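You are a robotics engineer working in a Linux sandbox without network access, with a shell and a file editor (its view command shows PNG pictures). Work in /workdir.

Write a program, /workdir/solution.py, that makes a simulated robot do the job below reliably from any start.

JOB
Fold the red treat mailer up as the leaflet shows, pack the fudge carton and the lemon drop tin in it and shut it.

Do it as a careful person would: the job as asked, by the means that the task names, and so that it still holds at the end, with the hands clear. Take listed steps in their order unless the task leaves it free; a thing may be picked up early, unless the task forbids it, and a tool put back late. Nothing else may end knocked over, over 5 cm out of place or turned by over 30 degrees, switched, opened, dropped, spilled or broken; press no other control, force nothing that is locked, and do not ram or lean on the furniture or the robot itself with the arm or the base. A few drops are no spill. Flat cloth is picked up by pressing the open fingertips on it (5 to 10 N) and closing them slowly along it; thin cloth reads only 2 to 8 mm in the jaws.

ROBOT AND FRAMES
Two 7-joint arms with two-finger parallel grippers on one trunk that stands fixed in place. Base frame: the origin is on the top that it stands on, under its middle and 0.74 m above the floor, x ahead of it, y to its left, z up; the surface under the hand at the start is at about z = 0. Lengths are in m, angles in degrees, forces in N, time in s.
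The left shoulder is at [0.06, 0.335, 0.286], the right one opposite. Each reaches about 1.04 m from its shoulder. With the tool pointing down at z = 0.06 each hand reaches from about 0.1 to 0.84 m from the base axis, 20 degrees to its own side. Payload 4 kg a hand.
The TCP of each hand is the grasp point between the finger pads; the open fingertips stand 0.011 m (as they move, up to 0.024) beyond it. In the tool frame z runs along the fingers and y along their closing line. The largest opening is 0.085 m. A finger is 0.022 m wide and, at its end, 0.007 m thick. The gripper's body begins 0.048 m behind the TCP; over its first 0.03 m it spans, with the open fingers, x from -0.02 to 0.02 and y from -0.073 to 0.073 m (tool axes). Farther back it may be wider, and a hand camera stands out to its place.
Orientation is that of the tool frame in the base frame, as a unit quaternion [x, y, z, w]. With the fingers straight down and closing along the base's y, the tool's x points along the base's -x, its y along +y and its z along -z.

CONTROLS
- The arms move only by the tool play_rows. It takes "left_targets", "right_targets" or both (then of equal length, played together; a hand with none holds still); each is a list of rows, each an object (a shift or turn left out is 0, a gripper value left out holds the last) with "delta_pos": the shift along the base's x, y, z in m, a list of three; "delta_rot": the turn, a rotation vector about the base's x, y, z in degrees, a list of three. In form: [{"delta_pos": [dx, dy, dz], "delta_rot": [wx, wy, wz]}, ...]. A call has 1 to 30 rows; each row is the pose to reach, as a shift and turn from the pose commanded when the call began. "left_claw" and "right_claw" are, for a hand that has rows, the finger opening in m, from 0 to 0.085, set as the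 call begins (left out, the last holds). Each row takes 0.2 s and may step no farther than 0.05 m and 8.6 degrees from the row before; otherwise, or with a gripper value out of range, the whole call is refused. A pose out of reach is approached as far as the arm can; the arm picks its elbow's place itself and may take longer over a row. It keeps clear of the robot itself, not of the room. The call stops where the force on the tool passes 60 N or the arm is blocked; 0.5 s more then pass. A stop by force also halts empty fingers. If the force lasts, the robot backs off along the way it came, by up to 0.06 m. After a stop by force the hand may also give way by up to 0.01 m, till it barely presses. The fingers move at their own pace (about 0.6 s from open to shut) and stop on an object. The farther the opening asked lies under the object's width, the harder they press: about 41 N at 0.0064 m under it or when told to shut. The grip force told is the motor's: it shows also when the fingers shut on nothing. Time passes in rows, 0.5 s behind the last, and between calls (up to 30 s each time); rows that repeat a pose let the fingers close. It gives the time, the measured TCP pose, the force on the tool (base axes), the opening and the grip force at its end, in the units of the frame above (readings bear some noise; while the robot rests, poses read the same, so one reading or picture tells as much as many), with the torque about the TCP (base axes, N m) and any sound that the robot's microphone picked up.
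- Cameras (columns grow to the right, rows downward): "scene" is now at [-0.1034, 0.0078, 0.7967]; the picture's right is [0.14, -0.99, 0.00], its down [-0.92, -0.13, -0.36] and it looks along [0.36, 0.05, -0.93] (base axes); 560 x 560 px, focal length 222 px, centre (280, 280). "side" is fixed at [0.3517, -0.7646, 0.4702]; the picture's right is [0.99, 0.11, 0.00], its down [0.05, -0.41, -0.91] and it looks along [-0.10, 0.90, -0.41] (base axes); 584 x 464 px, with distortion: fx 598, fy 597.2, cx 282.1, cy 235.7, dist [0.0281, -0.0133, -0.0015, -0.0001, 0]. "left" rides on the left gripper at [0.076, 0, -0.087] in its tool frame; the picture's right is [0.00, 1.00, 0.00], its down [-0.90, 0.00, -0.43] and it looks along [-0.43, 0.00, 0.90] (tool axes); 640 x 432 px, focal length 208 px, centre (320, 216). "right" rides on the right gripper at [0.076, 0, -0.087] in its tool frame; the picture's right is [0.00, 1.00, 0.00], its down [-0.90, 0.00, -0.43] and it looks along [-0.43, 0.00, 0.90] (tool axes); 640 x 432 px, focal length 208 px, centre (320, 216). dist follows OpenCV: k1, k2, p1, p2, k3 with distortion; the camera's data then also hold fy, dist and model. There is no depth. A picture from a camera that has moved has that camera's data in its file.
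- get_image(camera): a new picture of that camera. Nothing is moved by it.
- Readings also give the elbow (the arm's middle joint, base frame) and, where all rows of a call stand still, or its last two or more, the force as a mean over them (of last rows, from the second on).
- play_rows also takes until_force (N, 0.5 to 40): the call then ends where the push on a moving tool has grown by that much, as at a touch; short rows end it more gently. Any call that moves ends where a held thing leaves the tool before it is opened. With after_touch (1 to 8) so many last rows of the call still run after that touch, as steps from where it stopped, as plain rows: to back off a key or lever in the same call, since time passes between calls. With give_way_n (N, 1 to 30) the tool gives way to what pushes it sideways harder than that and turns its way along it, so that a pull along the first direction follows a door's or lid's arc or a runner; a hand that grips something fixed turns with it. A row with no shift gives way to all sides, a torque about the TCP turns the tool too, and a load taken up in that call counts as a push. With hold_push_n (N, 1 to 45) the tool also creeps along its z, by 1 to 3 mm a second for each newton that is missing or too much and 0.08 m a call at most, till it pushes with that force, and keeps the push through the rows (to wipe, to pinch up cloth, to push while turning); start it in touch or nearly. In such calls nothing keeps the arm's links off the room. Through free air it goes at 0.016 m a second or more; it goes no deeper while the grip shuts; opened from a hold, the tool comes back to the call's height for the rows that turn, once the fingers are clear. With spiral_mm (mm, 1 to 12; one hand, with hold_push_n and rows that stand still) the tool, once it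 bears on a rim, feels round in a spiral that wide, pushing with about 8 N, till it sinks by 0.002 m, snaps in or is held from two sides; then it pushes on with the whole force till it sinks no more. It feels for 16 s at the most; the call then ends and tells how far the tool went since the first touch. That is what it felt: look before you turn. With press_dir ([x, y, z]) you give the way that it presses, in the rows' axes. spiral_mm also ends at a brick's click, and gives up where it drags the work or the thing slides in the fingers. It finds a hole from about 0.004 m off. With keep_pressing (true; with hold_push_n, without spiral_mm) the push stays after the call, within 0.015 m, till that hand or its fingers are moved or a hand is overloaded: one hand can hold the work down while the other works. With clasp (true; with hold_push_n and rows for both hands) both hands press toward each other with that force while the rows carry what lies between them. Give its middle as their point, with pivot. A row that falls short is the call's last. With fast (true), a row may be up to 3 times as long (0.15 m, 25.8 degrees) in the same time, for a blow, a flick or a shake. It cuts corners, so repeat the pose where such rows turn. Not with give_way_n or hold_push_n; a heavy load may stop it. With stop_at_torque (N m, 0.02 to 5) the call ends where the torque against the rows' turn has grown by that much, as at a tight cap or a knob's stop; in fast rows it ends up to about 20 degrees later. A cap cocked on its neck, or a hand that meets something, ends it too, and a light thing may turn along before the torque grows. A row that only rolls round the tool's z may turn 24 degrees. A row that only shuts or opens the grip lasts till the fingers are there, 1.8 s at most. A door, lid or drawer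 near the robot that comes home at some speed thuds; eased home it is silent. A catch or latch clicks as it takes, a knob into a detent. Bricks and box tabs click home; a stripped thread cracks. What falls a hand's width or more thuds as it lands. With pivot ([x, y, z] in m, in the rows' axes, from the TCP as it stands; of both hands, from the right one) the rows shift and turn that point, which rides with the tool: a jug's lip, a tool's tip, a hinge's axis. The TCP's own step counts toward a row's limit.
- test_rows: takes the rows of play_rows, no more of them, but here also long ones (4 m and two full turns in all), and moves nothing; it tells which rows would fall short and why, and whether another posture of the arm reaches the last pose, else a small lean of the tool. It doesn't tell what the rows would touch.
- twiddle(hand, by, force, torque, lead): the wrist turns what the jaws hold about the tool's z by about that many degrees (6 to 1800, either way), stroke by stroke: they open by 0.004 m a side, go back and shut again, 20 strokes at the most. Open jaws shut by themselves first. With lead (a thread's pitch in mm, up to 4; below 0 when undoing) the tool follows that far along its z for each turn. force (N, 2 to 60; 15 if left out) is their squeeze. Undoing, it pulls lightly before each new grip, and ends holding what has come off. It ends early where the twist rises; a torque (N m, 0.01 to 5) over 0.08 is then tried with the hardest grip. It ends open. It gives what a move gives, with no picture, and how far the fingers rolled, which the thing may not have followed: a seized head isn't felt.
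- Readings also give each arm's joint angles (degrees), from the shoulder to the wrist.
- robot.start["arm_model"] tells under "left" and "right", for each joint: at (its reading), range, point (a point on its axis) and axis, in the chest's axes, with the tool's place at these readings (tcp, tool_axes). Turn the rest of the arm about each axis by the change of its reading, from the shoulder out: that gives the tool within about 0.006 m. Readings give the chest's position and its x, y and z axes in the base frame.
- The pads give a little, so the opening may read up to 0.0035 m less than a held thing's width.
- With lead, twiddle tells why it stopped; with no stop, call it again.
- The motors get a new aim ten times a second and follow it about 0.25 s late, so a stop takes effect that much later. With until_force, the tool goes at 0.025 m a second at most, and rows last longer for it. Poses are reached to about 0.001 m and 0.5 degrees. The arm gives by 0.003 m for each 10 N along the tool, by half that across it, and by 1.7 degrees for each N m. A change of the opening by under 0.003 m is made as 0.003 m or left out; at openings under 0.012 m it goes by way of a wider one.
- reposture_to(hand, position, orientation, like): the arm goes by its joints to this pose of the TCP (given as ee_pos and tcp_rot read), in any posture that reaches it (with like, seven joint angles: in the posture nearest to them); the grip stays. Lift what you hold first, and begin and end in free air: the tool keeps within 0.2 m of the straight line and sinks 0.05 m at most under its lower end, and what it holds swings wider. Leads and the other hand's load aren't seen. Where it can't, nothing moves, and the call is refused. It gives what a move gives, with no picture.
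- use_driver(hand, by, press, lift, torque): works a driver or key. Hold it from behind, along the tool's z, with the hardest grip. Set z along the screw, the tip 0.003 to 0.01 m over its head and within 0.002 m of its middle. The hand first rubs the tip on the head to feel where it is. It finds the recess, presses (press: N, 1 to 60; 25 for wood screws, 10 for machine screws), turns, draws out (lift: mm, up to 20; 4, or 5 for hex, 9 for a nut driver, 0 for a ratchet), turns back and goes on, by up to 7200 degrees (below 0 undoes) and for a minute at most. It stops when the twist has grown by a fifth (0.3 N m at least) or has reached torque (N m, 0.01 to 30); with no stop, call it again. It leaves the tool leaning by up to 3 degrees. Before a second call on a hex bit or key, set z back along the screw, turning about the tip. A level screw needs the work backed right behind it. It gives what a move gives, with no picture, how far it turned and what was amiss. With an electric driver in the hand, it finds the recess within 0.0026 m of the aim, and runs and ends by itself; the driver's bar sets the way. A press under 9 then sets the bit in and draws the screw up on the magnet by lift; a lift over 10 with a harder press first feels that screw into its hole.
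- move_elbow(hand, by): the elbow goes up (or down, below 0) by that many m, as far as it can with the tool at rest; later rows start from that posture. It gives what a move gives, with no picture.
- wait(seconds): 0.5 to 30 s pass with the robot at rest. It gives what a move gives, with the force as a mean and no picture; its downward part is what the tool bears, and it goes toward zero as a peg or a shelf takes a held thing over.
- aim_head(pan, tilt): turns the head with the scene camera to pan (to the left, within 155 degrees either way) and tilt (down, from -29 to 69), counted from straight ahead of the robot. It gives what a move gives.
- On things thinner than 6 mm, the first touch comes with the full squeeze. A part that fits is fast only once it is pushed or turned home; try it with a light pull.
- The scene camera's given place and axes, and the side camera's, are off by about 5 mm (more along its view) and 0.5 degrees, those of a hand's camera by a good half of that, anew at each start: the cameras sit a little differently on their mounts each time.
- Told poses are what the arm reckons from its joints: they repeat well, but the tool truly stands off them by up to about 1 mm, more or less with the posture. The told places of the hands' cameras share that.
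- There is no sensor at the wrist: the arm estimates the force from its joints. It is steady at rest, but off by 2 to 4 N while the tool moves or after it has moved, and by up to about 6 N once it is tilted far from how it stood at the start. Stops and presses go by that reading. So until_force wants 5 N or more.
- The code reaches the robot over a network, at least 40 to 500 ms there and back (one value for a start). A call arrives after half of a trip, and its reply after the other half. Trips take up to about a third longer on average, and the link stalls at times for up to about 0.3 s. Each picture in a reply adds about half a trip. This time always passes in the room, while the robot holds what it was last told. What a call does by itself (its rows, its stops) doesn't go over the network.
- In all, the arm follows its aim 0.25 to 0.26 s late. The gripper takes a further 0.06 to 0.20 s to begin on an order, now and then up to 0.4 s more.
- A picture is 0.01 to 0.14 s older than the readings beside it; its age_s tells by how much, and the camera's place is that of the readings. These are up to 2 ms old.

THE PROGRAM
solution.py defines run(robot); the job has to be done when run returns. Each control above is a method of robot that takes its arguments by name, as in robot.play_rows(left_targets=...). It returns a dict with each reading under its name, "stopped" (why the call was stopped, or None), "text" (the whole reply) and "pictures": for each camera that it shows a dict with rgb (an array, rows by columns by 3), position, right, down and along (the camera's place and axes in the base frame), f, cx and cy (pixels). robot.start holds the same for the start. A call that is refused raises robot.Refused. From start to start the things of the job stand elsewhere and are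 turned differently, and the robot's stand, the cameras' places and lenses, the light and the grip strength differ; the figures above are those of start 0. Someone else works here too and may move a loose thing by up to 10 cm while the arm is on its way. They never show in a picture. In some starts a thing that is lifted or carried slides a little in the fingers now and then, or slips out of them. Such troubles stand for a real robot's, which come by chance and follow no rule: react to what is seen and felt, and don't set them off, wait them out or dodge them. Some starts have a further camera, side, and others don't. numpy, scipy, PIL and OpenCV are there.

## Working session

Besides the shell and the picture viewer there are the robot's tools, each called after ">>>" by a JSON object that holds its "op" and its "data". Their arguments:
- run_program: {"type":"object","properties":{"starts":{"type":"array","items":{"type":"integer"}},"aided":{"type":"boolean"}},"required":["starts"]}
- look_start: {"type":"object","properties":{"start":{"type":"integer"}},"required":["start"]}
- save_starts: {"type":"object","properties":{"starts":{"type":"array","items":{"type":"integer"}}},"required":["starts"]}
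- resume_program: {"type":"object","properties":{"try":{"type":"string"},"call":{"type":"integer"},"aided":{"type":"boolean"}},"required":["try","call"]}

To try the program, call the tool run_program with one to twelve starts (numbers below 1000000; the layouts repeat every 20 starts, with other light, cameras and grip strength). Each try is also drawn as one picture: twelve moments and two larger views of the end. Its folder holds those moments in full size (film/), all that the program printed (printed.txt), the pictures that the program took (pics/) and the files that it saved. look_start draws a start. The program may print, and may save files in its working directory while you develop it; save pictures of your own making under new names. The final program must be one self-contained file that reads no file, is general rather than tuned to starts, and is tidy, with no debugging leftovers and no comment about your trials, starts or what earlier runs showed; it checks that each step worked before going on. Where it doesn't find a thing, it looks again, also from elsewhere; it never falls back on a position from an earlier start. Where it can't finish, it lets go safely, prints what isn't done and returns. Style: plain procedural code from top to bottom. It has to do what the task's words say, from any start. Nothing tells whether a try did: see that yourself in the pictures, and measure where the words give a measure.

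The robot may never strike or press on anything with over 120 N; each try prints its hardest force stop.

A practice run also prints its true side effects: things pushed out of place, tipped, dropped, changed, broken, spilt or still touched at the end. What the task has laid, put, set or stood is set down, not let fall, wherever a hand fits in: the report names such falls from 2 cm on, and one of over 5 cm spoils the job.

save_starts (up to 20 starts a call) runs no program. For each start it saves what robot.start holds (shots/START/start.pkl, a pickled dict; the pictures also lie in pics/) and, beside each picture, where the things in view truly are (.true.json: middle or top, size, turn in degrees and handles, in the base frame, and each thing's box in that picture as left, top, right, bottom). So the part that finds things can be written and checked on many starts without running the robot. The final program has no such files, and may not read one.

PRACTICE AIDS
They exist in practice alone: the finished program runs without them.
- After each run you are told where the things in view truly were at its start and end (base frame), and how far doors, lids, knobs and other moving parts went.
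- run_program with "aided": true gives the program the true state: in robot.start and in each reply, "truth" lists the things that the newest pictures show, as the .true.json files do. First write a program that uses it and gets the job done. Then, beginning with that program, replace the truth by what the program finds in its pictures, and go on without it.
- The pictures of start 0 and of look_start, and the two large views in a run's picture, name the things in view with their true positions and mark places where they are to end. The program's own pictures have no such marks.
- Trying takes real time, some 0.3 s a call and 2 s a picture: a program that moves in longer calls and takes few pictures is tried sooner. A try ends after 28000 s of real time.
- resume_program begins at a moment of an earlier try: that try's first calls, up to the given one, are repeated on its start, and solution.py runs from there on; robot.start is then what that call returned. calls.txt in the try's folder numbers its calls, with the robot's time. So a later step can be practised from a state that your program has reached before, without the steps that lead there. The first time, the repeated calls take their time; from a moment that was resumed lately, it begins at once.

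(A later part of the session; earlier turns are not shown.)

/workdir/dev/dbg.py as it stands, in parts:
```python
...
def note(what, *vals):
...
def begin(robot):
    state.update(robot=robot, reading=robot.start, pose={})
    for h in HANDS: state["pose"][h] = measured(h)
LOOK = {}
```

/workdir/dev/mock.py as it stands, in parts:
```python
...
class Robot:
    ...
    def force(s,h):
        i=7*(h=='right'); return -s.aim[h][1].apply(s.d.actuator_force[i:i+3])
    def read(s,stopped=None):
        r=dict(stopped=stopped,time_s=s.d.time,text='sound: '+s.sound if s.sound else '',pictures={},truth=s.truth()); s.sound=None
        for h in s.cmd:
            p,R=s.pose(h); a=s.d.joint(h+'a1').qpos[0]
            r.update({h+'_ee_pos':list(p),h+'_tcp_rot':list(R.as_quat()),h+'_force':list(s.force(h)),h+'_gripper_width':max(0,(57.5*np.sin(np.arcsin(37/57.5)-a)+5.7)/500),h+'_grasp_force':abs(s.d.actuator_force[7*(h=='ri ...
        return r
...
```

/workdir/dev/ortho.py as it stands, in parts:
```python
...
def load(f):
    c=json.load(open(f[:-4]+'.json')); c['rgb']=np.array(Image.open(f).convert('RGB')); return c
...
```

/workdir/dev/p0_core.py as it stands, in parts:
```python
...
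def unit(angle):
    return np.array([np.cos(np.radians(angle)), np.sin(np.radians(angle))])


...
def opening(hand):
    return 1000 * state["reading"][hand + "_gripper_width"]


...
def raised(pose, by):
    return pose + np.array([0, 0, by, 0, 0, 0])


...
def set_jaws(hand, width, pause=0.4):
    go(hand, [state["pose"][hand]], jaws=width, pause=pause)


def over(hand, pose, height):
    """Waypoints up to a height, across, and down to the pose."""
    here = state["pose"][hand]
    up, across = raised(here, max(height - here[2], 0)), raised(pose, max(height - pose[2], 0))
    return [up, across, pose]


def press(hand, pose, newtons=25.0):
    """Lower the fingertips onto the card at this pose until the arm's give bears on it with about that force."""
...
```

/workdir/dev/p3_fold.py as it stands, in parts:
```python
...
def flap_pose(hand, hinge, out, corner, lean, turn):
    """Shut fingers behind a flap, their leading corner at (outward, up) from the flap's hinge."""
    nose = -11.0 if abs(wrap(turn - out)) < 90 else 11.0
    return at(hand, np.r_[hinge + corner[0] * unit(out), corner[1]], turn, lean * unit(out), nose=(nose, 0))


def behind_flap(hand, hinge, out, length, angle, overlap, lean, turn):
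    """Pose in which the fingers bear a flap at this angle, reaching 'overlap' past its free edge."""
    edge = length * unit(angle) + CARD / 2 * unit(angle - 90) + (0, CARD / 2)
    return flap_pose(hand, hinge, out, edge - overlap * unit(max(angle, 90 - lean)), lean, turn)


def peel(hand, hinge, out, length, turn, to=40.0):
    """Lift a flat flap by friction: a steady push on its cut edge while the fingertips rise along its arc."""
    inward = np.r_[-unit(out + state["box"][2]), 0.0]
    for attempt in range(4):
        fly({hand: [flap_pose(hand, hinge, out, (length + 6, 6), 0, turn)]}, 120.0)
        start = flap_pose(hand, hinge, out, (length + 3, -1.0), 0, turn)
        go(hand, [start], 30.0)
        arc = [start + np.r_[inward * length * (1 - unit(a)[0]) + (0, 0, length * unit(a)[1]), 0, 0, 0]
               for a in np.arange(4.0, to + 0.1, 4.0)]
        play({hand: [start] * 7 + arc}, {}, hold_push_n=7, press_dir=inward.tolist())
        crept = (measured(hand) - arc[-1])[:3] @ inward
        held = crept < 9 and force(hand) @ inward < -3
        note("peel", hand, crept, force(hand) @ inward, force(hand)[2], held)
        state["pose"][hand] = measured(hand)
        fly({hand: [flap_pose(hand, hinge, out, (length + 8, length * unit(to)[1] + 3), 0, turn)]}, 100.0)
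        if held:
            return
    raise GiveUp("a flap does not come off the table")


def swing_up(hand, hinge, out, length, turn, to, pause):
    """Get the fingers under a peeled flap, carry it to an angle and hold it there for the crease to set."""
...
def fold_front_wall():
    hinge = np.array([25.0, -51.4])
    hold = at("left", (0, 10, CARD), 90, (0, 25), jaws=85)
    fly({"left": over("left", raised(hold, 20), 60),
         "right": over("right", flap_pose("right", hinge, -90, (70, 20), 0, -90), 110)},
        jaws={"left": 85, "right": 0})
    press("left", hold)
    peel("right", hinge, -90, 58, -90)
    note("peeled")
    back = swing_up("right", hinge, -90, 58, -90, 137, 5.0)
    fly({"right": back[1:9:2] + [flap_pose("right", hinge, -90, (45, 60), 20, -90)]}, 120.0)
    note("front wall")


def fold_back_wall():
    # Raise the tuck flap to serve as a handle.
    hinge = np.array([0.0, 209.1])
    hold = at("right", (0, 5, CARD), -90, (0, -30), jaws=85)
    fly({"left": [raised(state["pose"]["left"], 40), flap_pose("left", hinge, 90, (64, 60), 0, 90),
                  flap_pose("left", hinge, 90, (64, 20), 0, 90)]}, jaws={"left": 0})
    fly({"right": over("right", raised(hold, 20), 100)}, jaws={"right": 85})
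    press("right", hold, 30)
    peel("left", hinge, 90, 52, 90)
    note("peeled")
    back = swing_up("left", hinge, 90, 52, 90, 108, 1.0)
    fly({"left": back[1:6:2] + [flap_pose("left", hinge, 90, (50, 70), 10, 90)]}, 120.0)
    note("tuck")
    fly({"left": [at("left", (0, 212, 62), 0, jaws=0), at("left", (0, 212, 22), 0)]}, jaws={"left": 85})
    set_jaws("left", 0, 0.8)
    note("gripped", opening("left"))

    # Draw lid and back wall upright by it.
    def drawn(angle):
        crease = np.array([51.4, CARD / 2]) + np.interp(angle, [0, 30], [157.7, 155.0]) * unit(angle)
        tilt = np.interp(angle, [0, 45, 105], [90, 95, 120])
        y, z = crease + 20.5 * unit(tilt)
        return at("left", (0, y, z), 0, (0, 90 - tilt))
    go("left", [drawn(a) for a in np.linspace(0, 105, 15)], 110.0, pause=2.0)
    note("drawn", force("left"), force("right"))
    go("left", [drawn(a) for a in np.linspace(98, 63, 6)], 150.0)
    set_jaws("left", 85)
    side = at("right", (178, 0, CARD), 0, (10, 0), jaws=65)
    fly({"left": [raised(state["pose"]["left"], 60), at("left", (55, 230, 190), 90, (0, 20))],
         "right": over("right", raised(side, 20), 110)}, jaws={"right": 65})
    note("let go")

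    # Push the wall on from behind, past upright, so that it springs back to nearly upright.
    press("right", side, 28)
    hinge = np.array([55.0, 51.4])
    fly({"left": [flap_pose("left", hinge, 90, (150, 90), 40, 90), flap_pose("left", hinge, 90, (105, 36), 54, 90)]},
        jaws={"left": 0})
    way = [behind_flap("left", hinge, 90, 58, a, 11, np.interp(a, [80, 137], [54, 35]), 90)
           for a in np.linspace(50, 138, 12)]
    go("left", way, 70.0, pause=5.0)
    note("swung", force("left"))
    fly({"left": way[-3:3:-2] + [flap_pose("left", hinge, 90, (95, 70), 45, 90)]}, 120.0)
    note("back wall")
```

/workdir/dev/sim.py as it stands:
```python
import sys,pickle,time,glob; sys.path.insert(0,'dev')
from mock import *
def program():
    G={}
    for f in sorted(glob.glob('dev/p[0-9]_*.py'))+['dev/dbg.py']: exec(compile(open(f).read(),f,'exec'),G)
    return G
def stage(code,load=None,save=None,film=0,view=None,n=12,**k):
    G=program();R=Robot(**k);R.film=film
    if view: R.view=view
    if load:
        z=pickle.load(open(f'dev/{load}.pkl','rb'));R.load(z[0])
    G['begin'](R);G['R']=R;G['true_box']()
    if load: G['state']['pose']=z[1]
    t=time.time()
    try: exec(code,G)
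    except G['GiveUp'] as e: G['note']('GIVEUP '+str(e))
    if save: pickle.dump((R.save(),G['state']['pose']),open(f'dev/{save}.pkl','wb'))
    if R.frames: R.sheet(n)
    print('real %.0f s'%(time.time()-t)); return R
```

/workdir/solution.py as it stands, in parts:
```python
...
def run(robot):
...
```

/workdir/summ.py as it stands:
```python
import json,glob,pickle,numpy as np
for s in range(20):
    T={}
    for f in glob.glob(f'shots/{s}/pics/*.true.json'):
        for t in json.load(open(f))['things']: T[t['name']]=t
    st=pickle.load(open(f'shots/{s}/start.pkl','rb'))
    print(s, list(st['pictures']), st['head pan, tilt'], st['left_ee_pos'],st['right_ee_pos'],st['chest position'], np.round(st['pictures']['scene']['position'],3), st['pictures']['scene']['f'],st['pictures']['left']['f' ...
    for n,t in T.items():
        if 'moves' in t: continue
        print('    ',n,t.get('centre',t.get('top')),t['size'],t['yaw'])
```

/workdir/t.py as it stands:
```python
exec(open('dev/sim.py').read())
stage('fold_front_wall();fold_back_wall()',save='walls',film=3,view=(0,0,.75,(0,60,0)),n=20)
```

View /workdir/start0/pics/000_scene.png

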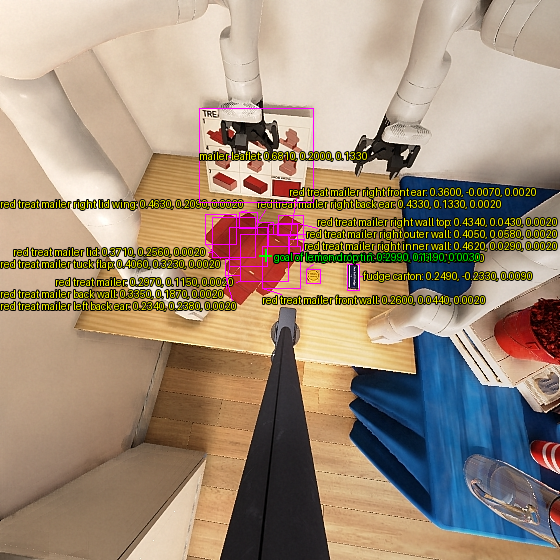

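View /workdir/start0/pics/000_side.png

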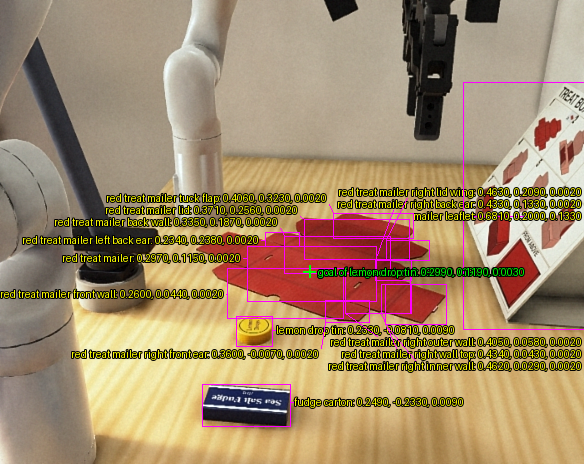

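```bash
cd /workdir; python3 summ.py; cat dev/ortho.py dev/top.py dev/mont.py; ls shots/0 shots/0/pics; python3 -c "
import json;print(json.dumps(json.load(open('shots/0/pics/000_scene.true.json')))[:2500])"
```

```text
0 ['scene', 'right', 'left', 'side'] [7.8, 68.8] [0.4351, 0.1487, 0.3418] [0.4181, -0.1921, 0.3372] [0.0001, 0.0001, 0.2858] [-0.103  0.008  0.797] 222.0 208.5 208.5
     red treat mailer [0.297, 0.115, 0.002] [0.186, 0.103, 0.003] -28.0
     fudge carton [0.249, -0.233, 0.009] [0.095, 0.042, 0.018] -180.0
     red treat mailer inside [0.299, 0.119, 0.003] [0.142, 0.076] -28.0
     lemon drop tin [0.233, -0.081, 0.009] [0.051, 0.051, 0.017] 96.0
     mailer leaflet [0.681, 0.2, 0.133] [0.42, 0.193, 0.265] -91.0
1 ['scene', 'right', 'left', 'side'] [-10.6, 63.9] [0.3719, -0.0559, 0.34] [0.4623, -0.5937, 0.2551] [-0.0001, 0.0, 0.2858] [-0.098 -0.012  0.802] 279.4 208.5 208.5
     red treat mailer [0.201, -0.024, 0.002] [0.186, 0.103, 0.003] -136.0
     fudge carton [0.197, -0.305, 0.009] [0.095, 0.042, 0.018] -114.0
     red treat mailer inside [0.204, -0.027, 0.003] [0.142, 0.076] -136.0
     lemon drop tin [0.383, -0.338, 0.009] [0.051, 0.051, 0.017] -173.0
     mailer leaflet [0.623, -0.082, 0.133] [0.42, 0.193, 0.265] -84.0
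2 ['scene', 'right', 'left', 'side'] [-2.7, 68.8] [0.4427, 0.1246, 0.2622] [0.5012, -0.2087, 0.2469] [0.0002, 0.0001, 0.2859] [-0.103 -0.003  0.797] 215.7 208.5 208.5
     red treat mailer [0.272, -0.136, 0.002] [0.186, 0.103, 0.003] 63.0
     fudge carton [0.098, 0.208, 0.009] [0.095, 0.042, 0.018] 16.0
     red treat mailer inside [0.269, -0.134, 0.003] [0.142, 0.076] 63.0
     lemon drop tin [0.201, 0.141, 0.009] [0.051, 0.051, 0.017] -149.0
3 ['scene', 'right', 'left', 'side'] [-6.5, 61.9] [0.4998, 0.3228, 0.3004] [0.4424, -0.1281, 0.2838] [0.0001, -0.0001, 0.2858] [-0.094 -0.008  0.804] 274.6 208.5 208.5
     red treat mailer [0.322, 0.154, 0.002] [0.186, 0.103, 0.003] 83.0
     fudge carton [0.222, -0.066, 0.009] [0.095, 0.042, 0.018] -23.0
     red treat mailer inside [0.318, 0.154, 0.003] [0.142, 0.076] 83.0
     lemon drop tin [0.216, -0.198, 0.009] [0.051, 0.051, 0.017] 118.0
     mailer leaflet [0.658, 0.115, 0.133] [0.42, 0.193, 0.265] -82.0
4 ['scene', 'right', 'left', 'side'] [-10.2, 62.9] [0.4533, 0.0776, 0.3346] [0.4531, -0.3005, 0.3309] [0.0, 0.0, 0.286] [-0.096 -0.012  0.803] 237.7 208.5 208.5
     red treat mailer [0.285, -0.172, 0.002] [0.186, 0.103, 0.003] 70.0
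     fudge carton [0.381, 0.161, 0.009] [0.095, 0.042, 0.018] 78.0
     red treat mailer inside [0.281, -0.171, 0.003] [0.142, 0.076] 70.0
     lemon drop tin [0.249, 0.097, 0.009] [0.051, 0.051, 0.017] -16.0
5 ['scene', 'right', 'left', 'side'] [-5.2, 56.9] [0.5066, 0.3112, 0.236] [0.5106, -0.1849, 0.2373] [-0.0, 0.0001, 0.2856] [-0.088 -0.007  0.81 ] 228.5 208.5 208.5
     red treat mailer [0.249, 0.139, 0.002] [0.186, 0.103, 0.003] -96.0
     fudge carton [0.251, -0.114, 0.009] [0.095, 0.042, 0.018] -162.0
     red treat mailer inside [0.253, 0.138, 0.003] [0.142, 0.076] -96.0
     lemon drop tin [0.362, -0.204, 0.009] [0.051, 0.051, 0.017] 10.0
     mailer leaflet [0.699, 0.212, 0.133] [0.42, 0.193, 0.265] -91.0
6 ['scene', 'right', 'left', 'side'] [1.4, 58.1] [0.4766, 0.2612, 0.259] [0.4871, -0.24, 0.3053] [0.0001, -0.0001, 0.2858] [-0.089  0.002  0.809] 261.1 208.5 208.5
     red treat mailer [0.32, 0.131, 0.002] [0.186, 0.103, 0.003] 101.0
     fudge carton [0.194, -0.201, 0.009] [0.095, 0.042, 0.018] -158.0
     red treat mailer inside [0.316, 0.13, 0.003] [0.142, 0.076] 101.0
     lemon drop tin [0.412, -0.16, 0.009] [0.051, 0.051, 0.017] 172.0
     mailer leaflet [0.637, 0.252, 0.133] [0.42, 0.193, 0.265] -74.0
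7 ['scene', 'right', 'left', 'side'] [-6.1, 52.8] [0.4116, 0.2048, 0.309] [0.4973, -0.2203, 0.2476] [0.0001, 0.0001, 0.2858] [-0.084 -0.008  0.815] 228.0 208.5 208.5
     red treat mailer [0.375, 0.115, 0.002] [0.186, 0.103, 0.003] 40.0
     fudge carton [0.456, -0.075, 0.009] [0.095, 0.042, 0.018] 88.0
     red treat mailer inside [0.372, 0.118, 0.003] [0.142, 0.076] 40.0
     lemon drop tin [0.208, -0.129, 0.009] [0.051, 0.051, 0.017] -114.0
     mailer leaflet [0.669, 0.186, 0.133] [0.42, 0.193, 0.265] -95.0
8 ['scene', 'right', 'left', 'side'] [-4.1, 68.8] [0.4043, 0.2202, 0.3386] [0.4459, -0.1138, 0.2605] [0.0002, 0.0002, 0.2857] [-0.103 -0.004  0.797] 261.2 208.5 208.5
     red treat mailer [0.256, 0.175, 0.002] [0.186, 0.103, 0.003] -113.0
     fudge carton [0.435, -0.175, 0.009] [0.095, 0.042, 0.018] 79.0
     red treat mailer inside [0.26, 0.174, 0.003] [0.142, 0.076] -113.0
     lemon drop tin [0.137, -0.165, 0.009] [0.051, 0.051, 0.017] -24.0
     mailer leaflet [0.674, 0.091, 0.133] [0.42, 0.193, 0.265] -93.0
9 ['scene', 'right', 'left', 'side'] [6.3, 60.0] [0.4683, 0.2757, 0.3204] [0.4565, -0.0568, 0.2832] [0.0001, 0.0001, 0.2858] [-0.092  0.008  0.806] 283.5 208.5 208.5
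     red treat mailer [0.198, 0.223, 0.002] [0.186, 0.103, 0.003] -93.0
     fudge carton [0.365, -0.12, 0.009] [0.095, 0.042, 0.018] -76.0
     red treat mailer inside [0.202, 0.223, 0.003] [0.142, 0.076] -93.0
     lemon drop tin [0.425, -0.264, 0.009] [0.051, 0.051, 0.017] 50.0
     mailer leaflet [0.677, 0.15, 0.133] [0.42, 0.193, 0.265] -96.0
10 ['scene', 'right', 'left', 'side'] [10.3, 68.1] [0.4622, 0.2861, 0.3349] [0.4345, -0.1519, 0.2789] [0.0, -0.0, 0.2858] [-0.103  0.01   0.797] 238.8 208.5 208.5
     red treat mailer [0.386, 0.141, 0.002] [0.186, 0.103, 0.003] 106.0
     fudge carton [0.384, -0.13, 0.009] [0.095, 0.042, 0.018] -89.0
     red treat mailer inside [0.382, 0.14, 0.003] [0.142, 0.076] 106.0
     lemon drop tin [0.132, -0.115, 0.009] [0.051, 0.051, 0.017] -180.0
     mailer leaflet [0.638, 0.146, 0.133] [0.42, 0.193, 0.265] -84.0
11 ['scene', 'right', 'left', 'side'] [-6.3, 52.9] [0.4371, 0.1441, 0.3089] [0.4881, -0.2416, 0.2576] [0.0001, -0.0001, 0.2861] [-0.084 -0.008  0.815] 225.9 208.5 208.5
     red treat mailer [0.297, 0.151, 0.002] [0.186, 0.103, 0.003] -168.0
     fudge carton [0.238, -0.227, 0.009] [0.095, 0.042, 0.018] -161.0
     red treat mailer inside [0.298, 0.147, 0.003] [0.142, 0.076] -168.0
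     lemon drop tin [0.352, -0.206, 0.009] [0.051, 0.051, 0.017] 160.0
     mailer leaflet [0.67, -0.01, 0.133] [0.42, 0.193, 0.265] -85.0
12 ['scene', 'right', 'left', 'side'] [-8.5, 68.8] [0.4913, 0.2324, 0.2335] [0.5001, -0.2127, 0.2632] [-0.0001, -0.0001, 0.2859] [-0.103 -0.008  0.797] 254.1 208.5 208.5
     red treat mailer [0.291, 0.125, 0.002] [0.186, 0.103, 0.003] -27.0
     fudge carton [0.349, -0.066, 0.009] [0.095, 0.042, 0.018] 177.0
     red treat mailer inside [0.293, 0.128, 0.003] [0.142, 0.076] -27.0
     lemon drop tin [0.251, -0.192, 0.009] [0.051, 0.051, 0.017] -142.0
     mailer leaflet [0.663, 0.154, 0.133] [0.42, 0.193, 0.265] -94.0
13 ['scene', 'right', 'left', 'side'] [-22.5, 60.1] [0.3726, -0.0557, 0.2519] [0.417, -0.5621, 0.2873] [0.0001, 0.0001, 0.2858] [-0.097 -0.026  0.806] 290.2 208.5 208.5
     red treat mailer [0.36, -0.087, 0.002] [0.186, 0.103, 0.003] -29.0
     fudge carton [0.44, -0.376, 0.009] [0.095, 0.042, 0.018] -93.0
     red treat mailer inside [0.362, -0.084, 0.003] [0.142, 0.076] -29.0
     lemon drop tin [0.256, -0.338, 0.009] [0.051, 0.051, 0.017] -63.0
14 ['scene', 'right', 'left', 'side'] [-37.6, 52.4] [0.4523, -0.0811, 0.2789] [0.5035, -0.5591, 0.2509] [-0.0001, 0.0002, 0.2856] [-0.099 -0.047  0.816] 243.0 208.5 208.5
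     red treat mailer [0.362, -0.13, 0.002] [0.186, 0.103, 0.003] 122.0
     fudge carton [0.378, -0.386, 0.009] [0.095, 0.042, 0.018] -95.0
     red treat mailer inside [0.359, -0.132, 0.003] [0.142, 0.076] 122.0
     lemon drop tin [0.223, -0.417, 0.009] [0.051, 0.051, 0.017] 44.0
     mailer leaflet [0.639, -0.118, 0.133] [0.42, 0.193, 0.265] -92.0
15 ['scene', 'right', 'left', 'side'] [7.3, 60.2] [0.5045, 0.2766, 0.3] [0.448, -0.1043, 0.3113] [-0.0, 0.0001, 0.2857] [-0.092  0.009  0.806] 234.4 208.5 208.5
     red treat mailer [0.331, 0.129, 0.002] [0.186, 0.103, 0.003] -166.0
     fudge carton [0.215, -0.122, 0.009] [0.095, 0.042, 0.018] 36.0
     red treat mailer inside [0.332, 0.125, 0.003] [0.142, 0.076] -166.0
     lemon drop tin [0.554, -0.109, 0.009] [0.051, 0.051, 0.017] -11.0
     mailer leaflet [0.699, 0.175, 0.133] [0.42, 0.193, 0.265] -90.0
16 ['scene', 'right', 'left', 'side'] [-18.9, 62.1] [0.5378, -0.0796, 0.3108] [0.3842, -0.5618, 0.2391] [0.0002, -0.0001, 0.2857] [-0.098 -0.021  0.804] 249.9 208.5 208.5
     red treat mailer [0.238, -0.101, 0.002] [0.186, 0.103, 0.003] -118.0
     fudge carton [0.434, -0.335, 0.009] [0.095, 0.042, 0.018] 150.0
     red treat mailer inside [0.241, -0.103, 0.003] [0.142, 0.076] -118.0
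     lemon drop tin [0.207, -0.329, 0.009] [0.051, 0.051, 0.017] 12.0
     mailer leaflet [0.627, -0.093, 0.133] [0.42, 0.193, 0.265] -93.0
17 ['scene', 'right', 'left', 'side'] [-5.8, 59.2] [0.4145, 0.2, 0.3408] [0.4217, -0.1835, 0.3285] [0.0001, -0.0, 0.2857] [-0.091 -0.007  0.807] 245.4 208.5 208.5
     red treat mailer [0.271, 0.098, 0.002] [0.186, 0.103, 0.003] -82.0
     fudge carton [0.256, -0.17, 0.009] [0.095, 0.042, 0.018] -50.0
     red treat mailer inside [0.275, 0.098, 0.003] [0.142, 0.076] -82.0
     lemon drop tin [0.398, -0.135, 0.009] [0.051, 0.051, 0.017] 88.0
     mailer leaflet [0.692, 0.151, 0.133] [0.42, 0.193, 0.265] -88.0
18 ['scene', 'right', 'left', 'side'] [7.4, 55.9] [0.4693, 0.2734, 0.2373] [0.4352, -0.1487, 0.2848] [0.0001, 0.0001, 0.2859] [-0.088  0.01   0.811] 247.1 208.5 208.5
     red treat mailer [0.546, 0.045, 0.002] [0.186, 0.103, 0.003] 155.0
     fudge carton [0.248, -0.135, 0.009] [0.095, 0.042, 0.018] -148.0
     red treat mailer inside [0.545, 0.042, 0.003] [0.142, 0.076] 155.0
     lemon drop tin [0.225, 0.217, 0.009] [0.051, 0.051, 0.017] 30.0
     mailer leaflet [0.48, -0.33, 0.133] [0.42, 0.193, 0.265] 180.0
19 ['scene', 'right', 'left', 'side'] [5.5, 63.0] [0.5231, 0.3458, 0.2613] [0.4381, -0.14, 0.2737] [0.0, 0.0, 0.2858] [-0.096  0.006  0.803] 229.7 208.5 208.5
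     red treat mailer [0.181, 0.139, 0.002] [0.186, 0.103, 0.003] -87.0
     fudge carton [0.377, -0.255, 0.009] [0.095, 0.042, 0.018] -32.0
     red treat mailer inside [0.185, 0.139, 0.003] [0.142, 0.076] -87.0
     lemon drop tin [0.5, 0.014, 0.009] [0.051, 0.051, 0.017] -55.0
     mailer leaflet [0.684, 0.238, 0.133] [0.42, 0.193, 0.265] -93.0
import numpy as np,cv2,json,glob,sys
from PIL import Image
def load(f):
    c=json.load(open(f[:-4]+'.json')); c['rgb']=np.array(Image.open(f).convert('RGB')); return c
def proj(c,P):
    d=P-np.array(c['position']); z=d@np.array(c['along'])
    x=d@np.array(c['right'])/z; y=d@np.array(c['down'])/z
    if 'dist' in c:
        k1,k2,p1,p2,k3=c['dist']; r=x*x+y*y; g=1+k1*r+k2*r*r+k3*r**3
        x,y=x*g+2*p1*x*y+p2*(r+2*x*x), y*g+p1*(r+2*y*y)+2*p2*x*y
    return np.stack([c['cx']+c['f']*x,c['cy']+c.get('fy',c['f'])*y],-1),z
if __name__=='__main__':
    fs=sorted(glob.glob('runs/003_start0/pics/*left.png'))[4:]
    s=3
    X,Y=np.meshgrid(np.arange(-240*s,240*s)/s/1000,np.arange(280*s,-130*s,-1)/s/1000)
    a=np.radians(-27.7)
    P=np.stack([0.297+X*np.cos(a)-Y*np.sin(a),0.115+X*np.sin(a)+Y*np.cos(a),0*X+0.003],-1)
    best=np.full(X.shape,9.);out=np.zeros(X.shape+(3,),np.uint8)
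    for f in fs:
        c=load(f);uv,z=proj(c,P)
        im=cv2.remap(c['rgb'],(uv[...,0]-.5).astype('f'),(uv[...,1]-.5).astype('f'),cv2.INTER_CUBIC)
        ok=(uv[...,0]>2)&(uv[...,0]<637)&(uv[...,1]>2)&(uv[...,1]<245)
        d=np.linalg.norm(P-c['position'],axis=-1)
        m=ok&(d<best);out[m]=im[m];best[m]=d[m]
    for x in range(-240,240,20):
        cv2.line(out,((x+240)*s,0),((x+240)*s,2000),(0,0,255) if x%100==0 else (130,130,255),1); cv2.putText(out,str(x),((x+240)*s+2,12),0,.4,(0,0,0))
    for y in range(-120,280,20):
        cv2.line(out,(0,(280-y)*s),(2000,(280-y)*s),(0,0,255) if y%100==0 else (130,130,255),1); cv2.putText(out,str(y),(2,(280-y)*s-2),0,.4,(0,0,0))
    Image.fromarray(out).save('v.png')
import numpy as np,cv2,sys
sys.path.insert(0,'dev')
from ortho import *
s=280
Y,X=np.meshgrid(np.arange(0.7*s,-0.7*s,-1)/s,np.arange(0.9*s,-0.3*s,-1)/s)
P=np.stack([X,Y,0*X],-1);ims=[]
for k in range(20):
    c=load(f'shots/{k}/pics/000_scene.png');uv,z=proj(c,P)
    im=cv2.remap(c['rgb'],(uv[...,0]-.5).astype('f'),(uv[...,1]-.5).astype('f'),cv2.INTER_LINEAR)
    for x in np.arange(-.2,.9,.2):
        for y in np.arange(-.6,.7,.2): cv2.circle(im,(int((.7-y)*s),int((.9-x)*s)),2 if abs(x)+abs(y)>.01 else 4,(0,255,0),-1)
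    cv2.putText(im,str(k),(5,25),0,.9,(0,0,0),2);ims.append(im)
Image.fromarray(np.vstack([np.hstack(ims[i*5:i*5+5]) for i in range(4)])).save('v.png')
import sys,glob
from PIL import Image,ImageDraw
# usage: mont.py cols width [crop=l,t,r,b] files...
cols=int(sys.argv[1]);w=int(sys.argv[2]);fs=[];crop=None
for a in sys.argv[3:]:
    if a.startswith('crop='): crop=tuple(map(int,a[5:].split(','))) if a[5:] else None
    else: fs+=[(f,crop) for f in sorted(glob.glob(a))]
ims=[]
for f,c in fs:
    im=Image.open(f).convert('RGB')
    if c: im=im.crop(c)
    im=im.resize((w,int(im.height*w/im.width)),Image.LANCZOS)
    d=ImageDraw.Draw(im);d.rectangle((0,0,150,11),fill='black');d.text((1,0),f.split('/')[1][:3]+' '+f.split('/')[-1],fill='yellow');ims.append(im)
h=max(i.height for i in ims)
W=Image.new('RGB',(cols*w,h*((len(ims)+cols-1)//cols)))
for i,im in enumerate(ims): W.paste(im,((i%cols)*w,(i//cols)*h))
W.save('v.png')
shots/0:
pics
start.pkl

shots/0/pics:
000_left.json
000_left.png
000_left.true.json
000_right.json
000_right.png
000_right.true.json
000_scene.json
000_scene.png
000_scene.true.json
000_side.json
000_side.png
000_side.true.json
{"time_s": 0.0, "things": [{"name": "red treat mailer", "centre": [0.297, 0.115, 0.002], "size": [0.186, 0.103, 0.003], "yaw": -28.0, "tilt": 0, "foot_top_z": [0.0, 0.003], "box": [240, 234, 288, 281]}, {"name": "fudge carton", "centre": [0.249, -0.233, 0.009], "size": [0.095, 0.042, 0.018], "yaw": -180.0, "tilt": 0, "foot_top_z": [0.0, 0.018], "box": [347, 264, 359, 290]}, {"name": "red treat mailer inside", "top": [0.299, 0.119, 0.003], "size": [0.142, 0.076], "yaw": -28.0}, {"name": "lemon drop tin", "centre": [0.233, -0.081, 0.009], "size": [0.051, 0.051, 0.017], "yaw": 96.0, "tilt": 0, "foot_top_z": [0.0, 0.017], "box": [306, 269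, 320, 283]}, {"name": "red treat mailer right back ear", "centre": [0.433, 0.133, 0.002], "handles": [[0.447, 0.122, 0.002]], "moves": "turns", "axis": [-0.47, -0.89, 0.0], "pivot": [0.414, 0.145, 0.002], "now": 0.0, "shut_open": [90.0, 0.0], "box": [257, 222, 273, 234]}, {"name": "red treat mailer right lid wing", "centre": [0.463, 0.209, 0.002], "handles": [[0.485, 0.209, 0.002]], "moves": "turns", "axis": [-0.47, -0.89, 0.0], "pivot": [0.443, 0.217, 0.002], "now": 0.0, "shut_open": [90.0, 0.0], "box": [239, 212, 257, 228]}, {"name": "red treat mailer right outer wall", "centre": [0.405, 0.058, 0.002], "moves": "turns", "axis": [-0.47, -0.89, 0.0], "pivot": [0.38, 0.072, 0.002], "now": -0.0, "shut_open": [90.0, 0.0], "box": [268, 224, 297, 246]}, {"name": "red treat mailer right wall top", "centre": [0.434, 0.043, 0.002], "moves": "turns", "axis": [-0.47, -0.89, 0.0], "pivot": [0.431, 0.045, 0.002], "now": -0.0, "shut_open": [90.0, 0.0], "box": [277, 223, 297, 235]}, {"name": "mailer leaflet", "centre": [0.681, 0.2, 0.133], "size": [0.42, 0.193, 0.265], "yaw": -91.0, "tilt": 0, "foot_top_z": [0.0, 0.265], "box": [199, 108, 313, 202]}, {"name": "red treat mailer back wall", "centre": [0.335, 0.187, 0.002], "moves": "turns", "axis": [0.89, -0.47, 0.0], "pivot": [0.321, 0.161, 0.002], "now": -0.0, "shut_open": [90.0, 0.0], "box": [229, 227, 267, 266]}, {"name": "red treat mailer right inner wall", "centre": [0.462, 0.029, 0.002], "handles": [[0.48, 0.019, 0.002]], "moves": "turns", "axis": [-0.47, -0.89, 0.0], "pivot": [0.437, 0.042, 0.002], "now": -0.0, "shut_open": [90.0, 0.0], "box": [278, 215, 303, 234]}, {"name": "red treat mailer lid", "centre": [0.371, 0.256, 0.002], "moves": "turns", "axis": [0.89, -0.47, 0.0], "pivot": [0.348, 0.212, 0.002], "now": -0.0, "shut_open":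 [90.0, 0.0], "box": [212, 217, 255, 257]}, {"name":
```

```bash
cd /workdir; python3 - <<'E'
s=open('dev/p3_fold.py').read()
s=s.replace("held = crept < 9 and","held = -2 < crept < 9 and")
a=s.index("def fold_back_wall")
s=s[:a]+'''def fold_back_wall():
    # Raise the tuck flap to serve as a handle.
    hinge = np.array([0.0, 209.1])
    hold = at("right", (0, 168, CARD), -90, (0, -30), jaws=85)
    fly({"left": [raised(state["pose"]["left"], 60), flap_pose("left", hinge, 90, (64, 70), 0, 90),
                  flap_pose("left", hinge, 90, (64, 20), 0, 90)]}, jaws={"left": 0})
    fly({"right": over("right", raised(hold, 20), 110)}, jaws={"right": 85})
    press("right", hold)
    peel("left", hinge, 90, 52, 90)
    note("peeled")
    back = swing_up("left", hinge, 90, 52, 90, 105, 0.4)
    fly({"left": back[1:6:2] + [flap_pose("left", hinge, 90, (50, 70), 10, 90)]}, 120.0)
    note("tuck")
    hold = at("right", (-30, 8, CARD), -90, (0, -30), jaws=85)
    fly({"right": over("right", raised(hold, 20), 35)})
    fly({"left": [at("left", (40, 222, 66), 0, jaws=0), at("left", (40, 222, 20), 0)]}, jaws={"left": 85})
    go("left", [at("left", (40, 209.1, 20), 0)], 40.0, jaws=0, pause=0.8)
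    note("gripped", opening("left"))
    press("right", hold, 30)

    # Draw lid and back wall upright by it.
    def drawn(angle):
        crease = np.array([51.4, CARD / 2]) + np.interp(angle, [0, 30], [157.7, 155.0]) * unit(angle)
        tilt = np.interp(angle, [0, 45, 102], [90, 95, 112])
        y, z = crease + 18.5 * unit(tilt)
        return at("left", (40, y, z), 0, (0, 90 - tilt))
    go("left", [drawn(a) for a in np.linspace(0, 102, 15)], 110.0, pause=2.0)
    note("drawn", force("left"), force("right"))
    go("left", [drawn(a) for a in np.linspace(95, 60, 6)], 150.0)
    set_jaws("left", 85)
    side = at("right", (178, 0, CARD), 0, (10, 0), jaws=65)
    fly({"left": [raised(state["pose"]["left"], 60), at("left", (55, 250, 220), 90, (0, 20))],
         "right": over("right", raised(side, 20), 110)}, jaws={"right": 65})
    note("let go")

    # Push the wall on from behind, past upright, so that it springs back to nearly upright.
    press("right", side, 28)
    hinge = np.array([55.0, 51.4])
    fly({"left": [flap_pose("left", hinge, 90, (190, 90), 40, 90), flap_pose("left", hinge, 90, (125, 30), 54, 90)]},
        jaws={"left": 0})
    way = [behind_flap("left", hinge, 90, 58, a, 11, np.interp(a, [80, 137], [54, 35]), 90)
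           for a in np.linspace(45, 138, 12)]
    go("left", way, 70.0, pause=5.0)
    note("swung", force("left"))
    fly({"left": way[-3:3:-2] + [flap_pose("left", hinge, 90, (95, 70), 45, 90)]}, 120.0)
    note("back wall")
'''
open('dev/p3_fold.py','w').write(s)
E
python3 t.py
```

```text
  18 peel right 5.0 -6.0 2.8 True | off 0.0 1.4 0.1 tilt 0 fw=42
      touch Rpada~fw:4 Rpadb~fw:4
  19 peeled  | off 0.0 1.3 0.1 tilt 0 fw=16
      touch Rpada~fw:2 Rpadb~fw:1
  31 swung right [ 0.1 -4.4  4.7] | off 0.0 2.6 0.3 tilt 0 fw=134 lfe=-7 rfe=-7
      touch Rpada~fw:4 Rpadb~fw:4
  33 front wall  | off 0.0 2.5 0.3 tilt 0 fw=79
      touch Rpada~fw:3 Rpadb~fw:3
  47 peel left 2.0 -6.7 3.4 True | off -0.2 0.6 0.2 tilt 0 fw=79 llw=2 tf=39
      touch Rpada~lid:12 Rpadb~lid:12 Lpada~tf:4 Lpadb~tf:4
  48 peeled  | off -0.2 0.8 0.2 tilt 0 fw=79 llw=2 tf=15
      touch Rpada~lid:12 Rpadb~lid:12
  53 swung left [0.  3.9 0.7] | off -0.4 0.2 0.2 tilt 0 fw=79 llw=2 tf=106
      touch Rpada~lid:12 Rpadb~lid:12 Lpada~tf:2 Lpadb~tf:2
  55 tuck  | off -0.4 0.3 0.2 tilt 0 fw=79 llw=2 tf=56
      touch Rpada~lid:12 Rpadb~lid:12 Lpada~tf:2 Lpadb~tf:2
  63 gripped 0 | off -10.5 -60.2 0.3 tilt 0 fw=75 tf=56
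      touch Rpada~lid:8 Rpadb~lid:9 Rcam~fw:1 Lpada~tf:8
  71 drawn [ 0. -0.  0.] [-0.   0.8 50.5] | off -10.4 -61.3 0.3 tilt 0 fw=68 tf=56
      touch Rcam~fw:1 Rpada~bw:13 Rpadb~bw:13
  79 let go  | off -10.3 -61.4 0.3 tilt 0 fw=79 tf=56
      touch Rcam~fw:1 Rpada~bw:15 Rpadb~bw:15
  94 swung [ 0. -0.  0.] | off 8.5 -119.0 16.4 tilt 0 fw=79 riw=2 rwt=-2 tf=71
      touch Rpada~riw:29 Lpada~tf:10 Lpadb~tf:11 Lbkb~tf:2 Lfolb~tf:3
  96 back wall  | off 8.5 -119.0 16.4 tilt 0 fw=79 riw=2 rwt=-2 tf=71
      touch Rpada~riw:27
real 13 s
```

```bash
cd /workdir; python3 - <<'E'
s=open('dev/p3_fold.py').read()
s=s.replace('''raised(hold, 20), 35)})
''','''raised(hold, 20), 65)})
    press("right", hold, 30)
''')
s=s.replace('''    note("gripped", opening("left"))
    press("right", hold, 30)
''','''    note("gripped", opening("left"))
''')
open('dev/p3_fold.py','w').write(s)
E
python3 t.py | tail -n +17
```

```text
  65 gripped 2.1 | off -0.4 -0.1 0.0 tilt 0 fw=79 tf=90
      touch Rpada~lid:8 Rpadb~lid:9 Lpadb~tf:17 Lpada~tf:24
  71 drawn [0.4 1.6 2. ] [-0.2 -0.9 49.9] | off -0.5 -0.5 -0.1 tilt 0 bw=77 fw=79 lid=38 tf=-3
      touch Lpada~tf:85 Lpadb~tf:74
  79 let go  | off -0.5 0.6 -0.2 tilt 0 bw=37 fw=79 lid=15 tf=44
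      touch Lpada~tf:45 Lpadb~tf:34
  94 swung [-0.4  3.6  5.3] | off 0.1 -8.0 2.2 tilt 0 bw=132 fw=79 lbe=-7 lid=19 rbe=-7 riw=3 rwt=-3 tf=44
      touch Rpada~riw:9 Rpadb~riw:9 Lback~tf:1 Lpada~bw:5 Lpadb~bw:3
  96 back wall  | off 0.1 -8.4 2.3 tilt 0 bw=78 fw=79 lid=17 riw=3 rwt=-3 tf=44
      touch Lpada~bw:4 Lpadb~bw:1 Rpada~riw:8 Rpadb~riw:8
real 16 s
```

View /workdir/v.png

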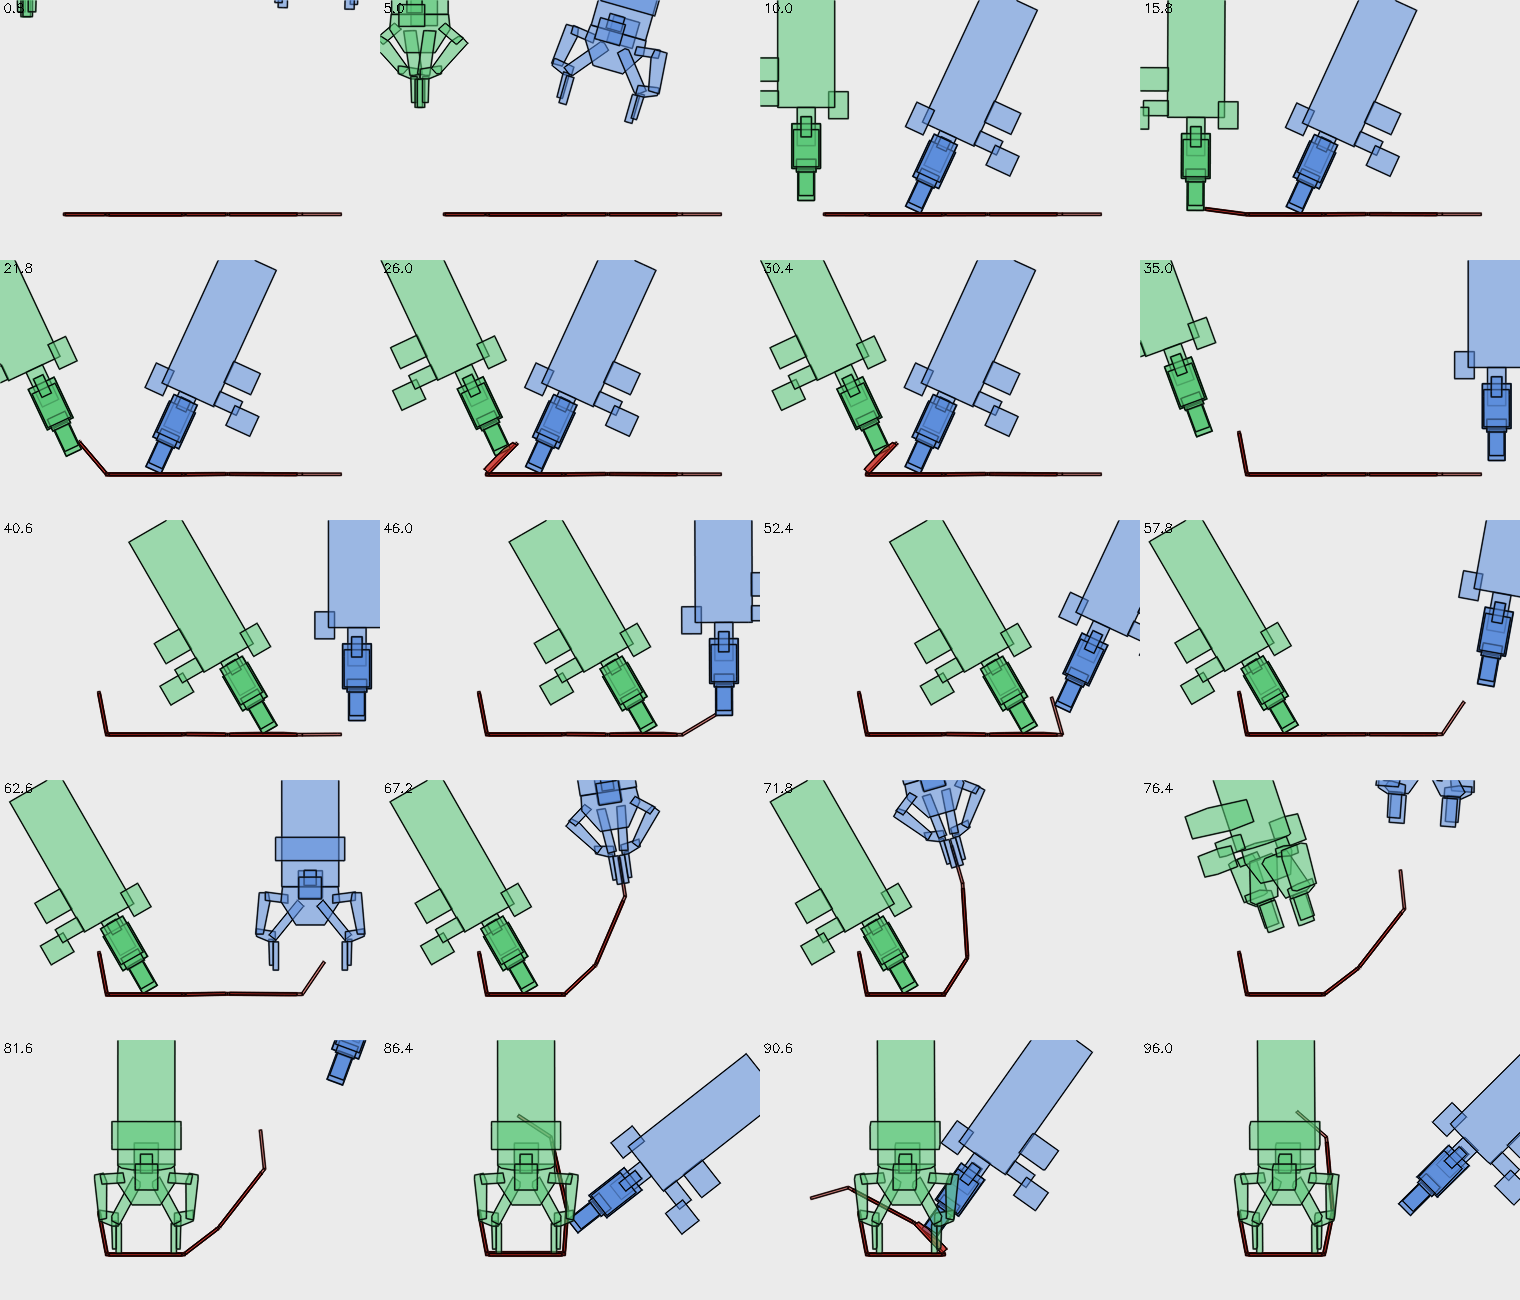

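```bash
cd /workdir; python3 - <<'E'
s=open('dev/p3_fold.py').read()
s=s.replace('at("left", (0, 10, CARD), 90, (0, 25), jaws=85)','hold_pose("left", (0, 10), 90, 25)')
s=s.replace('at("right", (0, 168, CARD), -90, (0, -30), jaws=85)','hold_pose("right", (0, 165), -90, 30)')
s=s.replace('at("right", (-30, 8, CARD), -90, (0, -30), jaws=85)','hold_pose("right", (-30, 5), -90, 30)')
s=s.replace('at("right", (178, 0, CARD), 0, (10, 0), jaws=65)','hold_pose("right", (185, 0), 0, 10, jaws=70)')
s=s.replace('jaws={"right": 65}','jaws={"right": 70}').replace('[157.7, 155.0]','[157.7, 157.0]')
s=s.replace('''def behind_flap''','''def hold_pose(hand, spot, turn, lean, jaws=85.0):
    """Spread fingertips on the flat card, the hand leaning toward its camera side."""
    return at(hand, (*spot, CARD), turn, lean * unit(turn), jaws=jaws, nose=(11 * np.sign(lean), 0))


def behind_flap''')
open('dev/p3_fold.py','w').write(s)
E
cat > mk.sh <<'E'
#!/bin/bash
# usage: mk.sh 'body of run'   -> solution.py (dev build)
cd /workdir; (cat dev/p[0-9]_*.py dev/dbg.py; python3 - "$1" <<'P'
import sys,textwrap
print("\ndef run(robot):\n    begin(robot)\n    try:\n"+textwrap.indent(sys.argv[1],' '*8)+"\n    except GiveUp as e:\n        LOOK['GIVEUP']=('side','scene'); note('GIVEUP', str(e))")
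P
) > solution.py; python3 -m py_compile solution.py
E
./mk.sh 'for k in ("dragged","peel","peeled","swung","front wall","tuck","gripped","drawn","let go","back wall"): LOOK[k]=("side",)
true_box()
b=state["box"].copy(); goal=np.array([295.,-40,0])
p=at("left",(0,0,CARD),-20,jaws=85); q=at("left",(0,0,CARD),-20,jaws=85,frame=goal)
fly({"left":over("left",raised(p,20),100)},jaws={"left":85})
press("left",p,15)
note("pressed",force("left"))
go("left",[raised(q,-4.5)],60)
state["box"]=goal
note("dragged",force("left"))
fly({"left":[raised(q,60)]})
true_box(("side",)); print(state["box"])
fold_front_wall(); true_box(("side",)); fold_back_wall()'; python3 t.py | tail -n 9
```

```text
  71 drawn [0.7 1.6 2.1] [-0.5 -0.7 32. ] | off -0.8 -1.0 0.0 tilt 0 bw=78 fw=79 lid=37 tf=-2
      touch Lpada~tf:63 Lpadb~tf:60
  79 let go  | off -0.8 -0.9 -0.1 tilt 0 bw=38 fw=79 lid=14 tf=45
      touch Lpada~tf:53 Lpadb~tf:37
  94 swung [-0.4  3.5  5.3] | off -0.4 -7.7 1.7 tilt 0 bw=132 fw=79 lbe=-7 lid=17 rbe=-7 riw=3 rwt=-3 tf=45
      touch Rpada~riw:7 Rpadb~riw:7 Lback~tf:1 Lpada~bw:4 Lpadb~bw:3
  96 back wall  | off -0.4 -8.0 1.8 tilt 0 bw=78 fw=79 lid=15 riw=3 rwt=-3 tf=45
      touch Lpada~bw:4 Lpadb~bw:2 Rpada~riw:7 Rpadb~riw:7
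real 18 s
```

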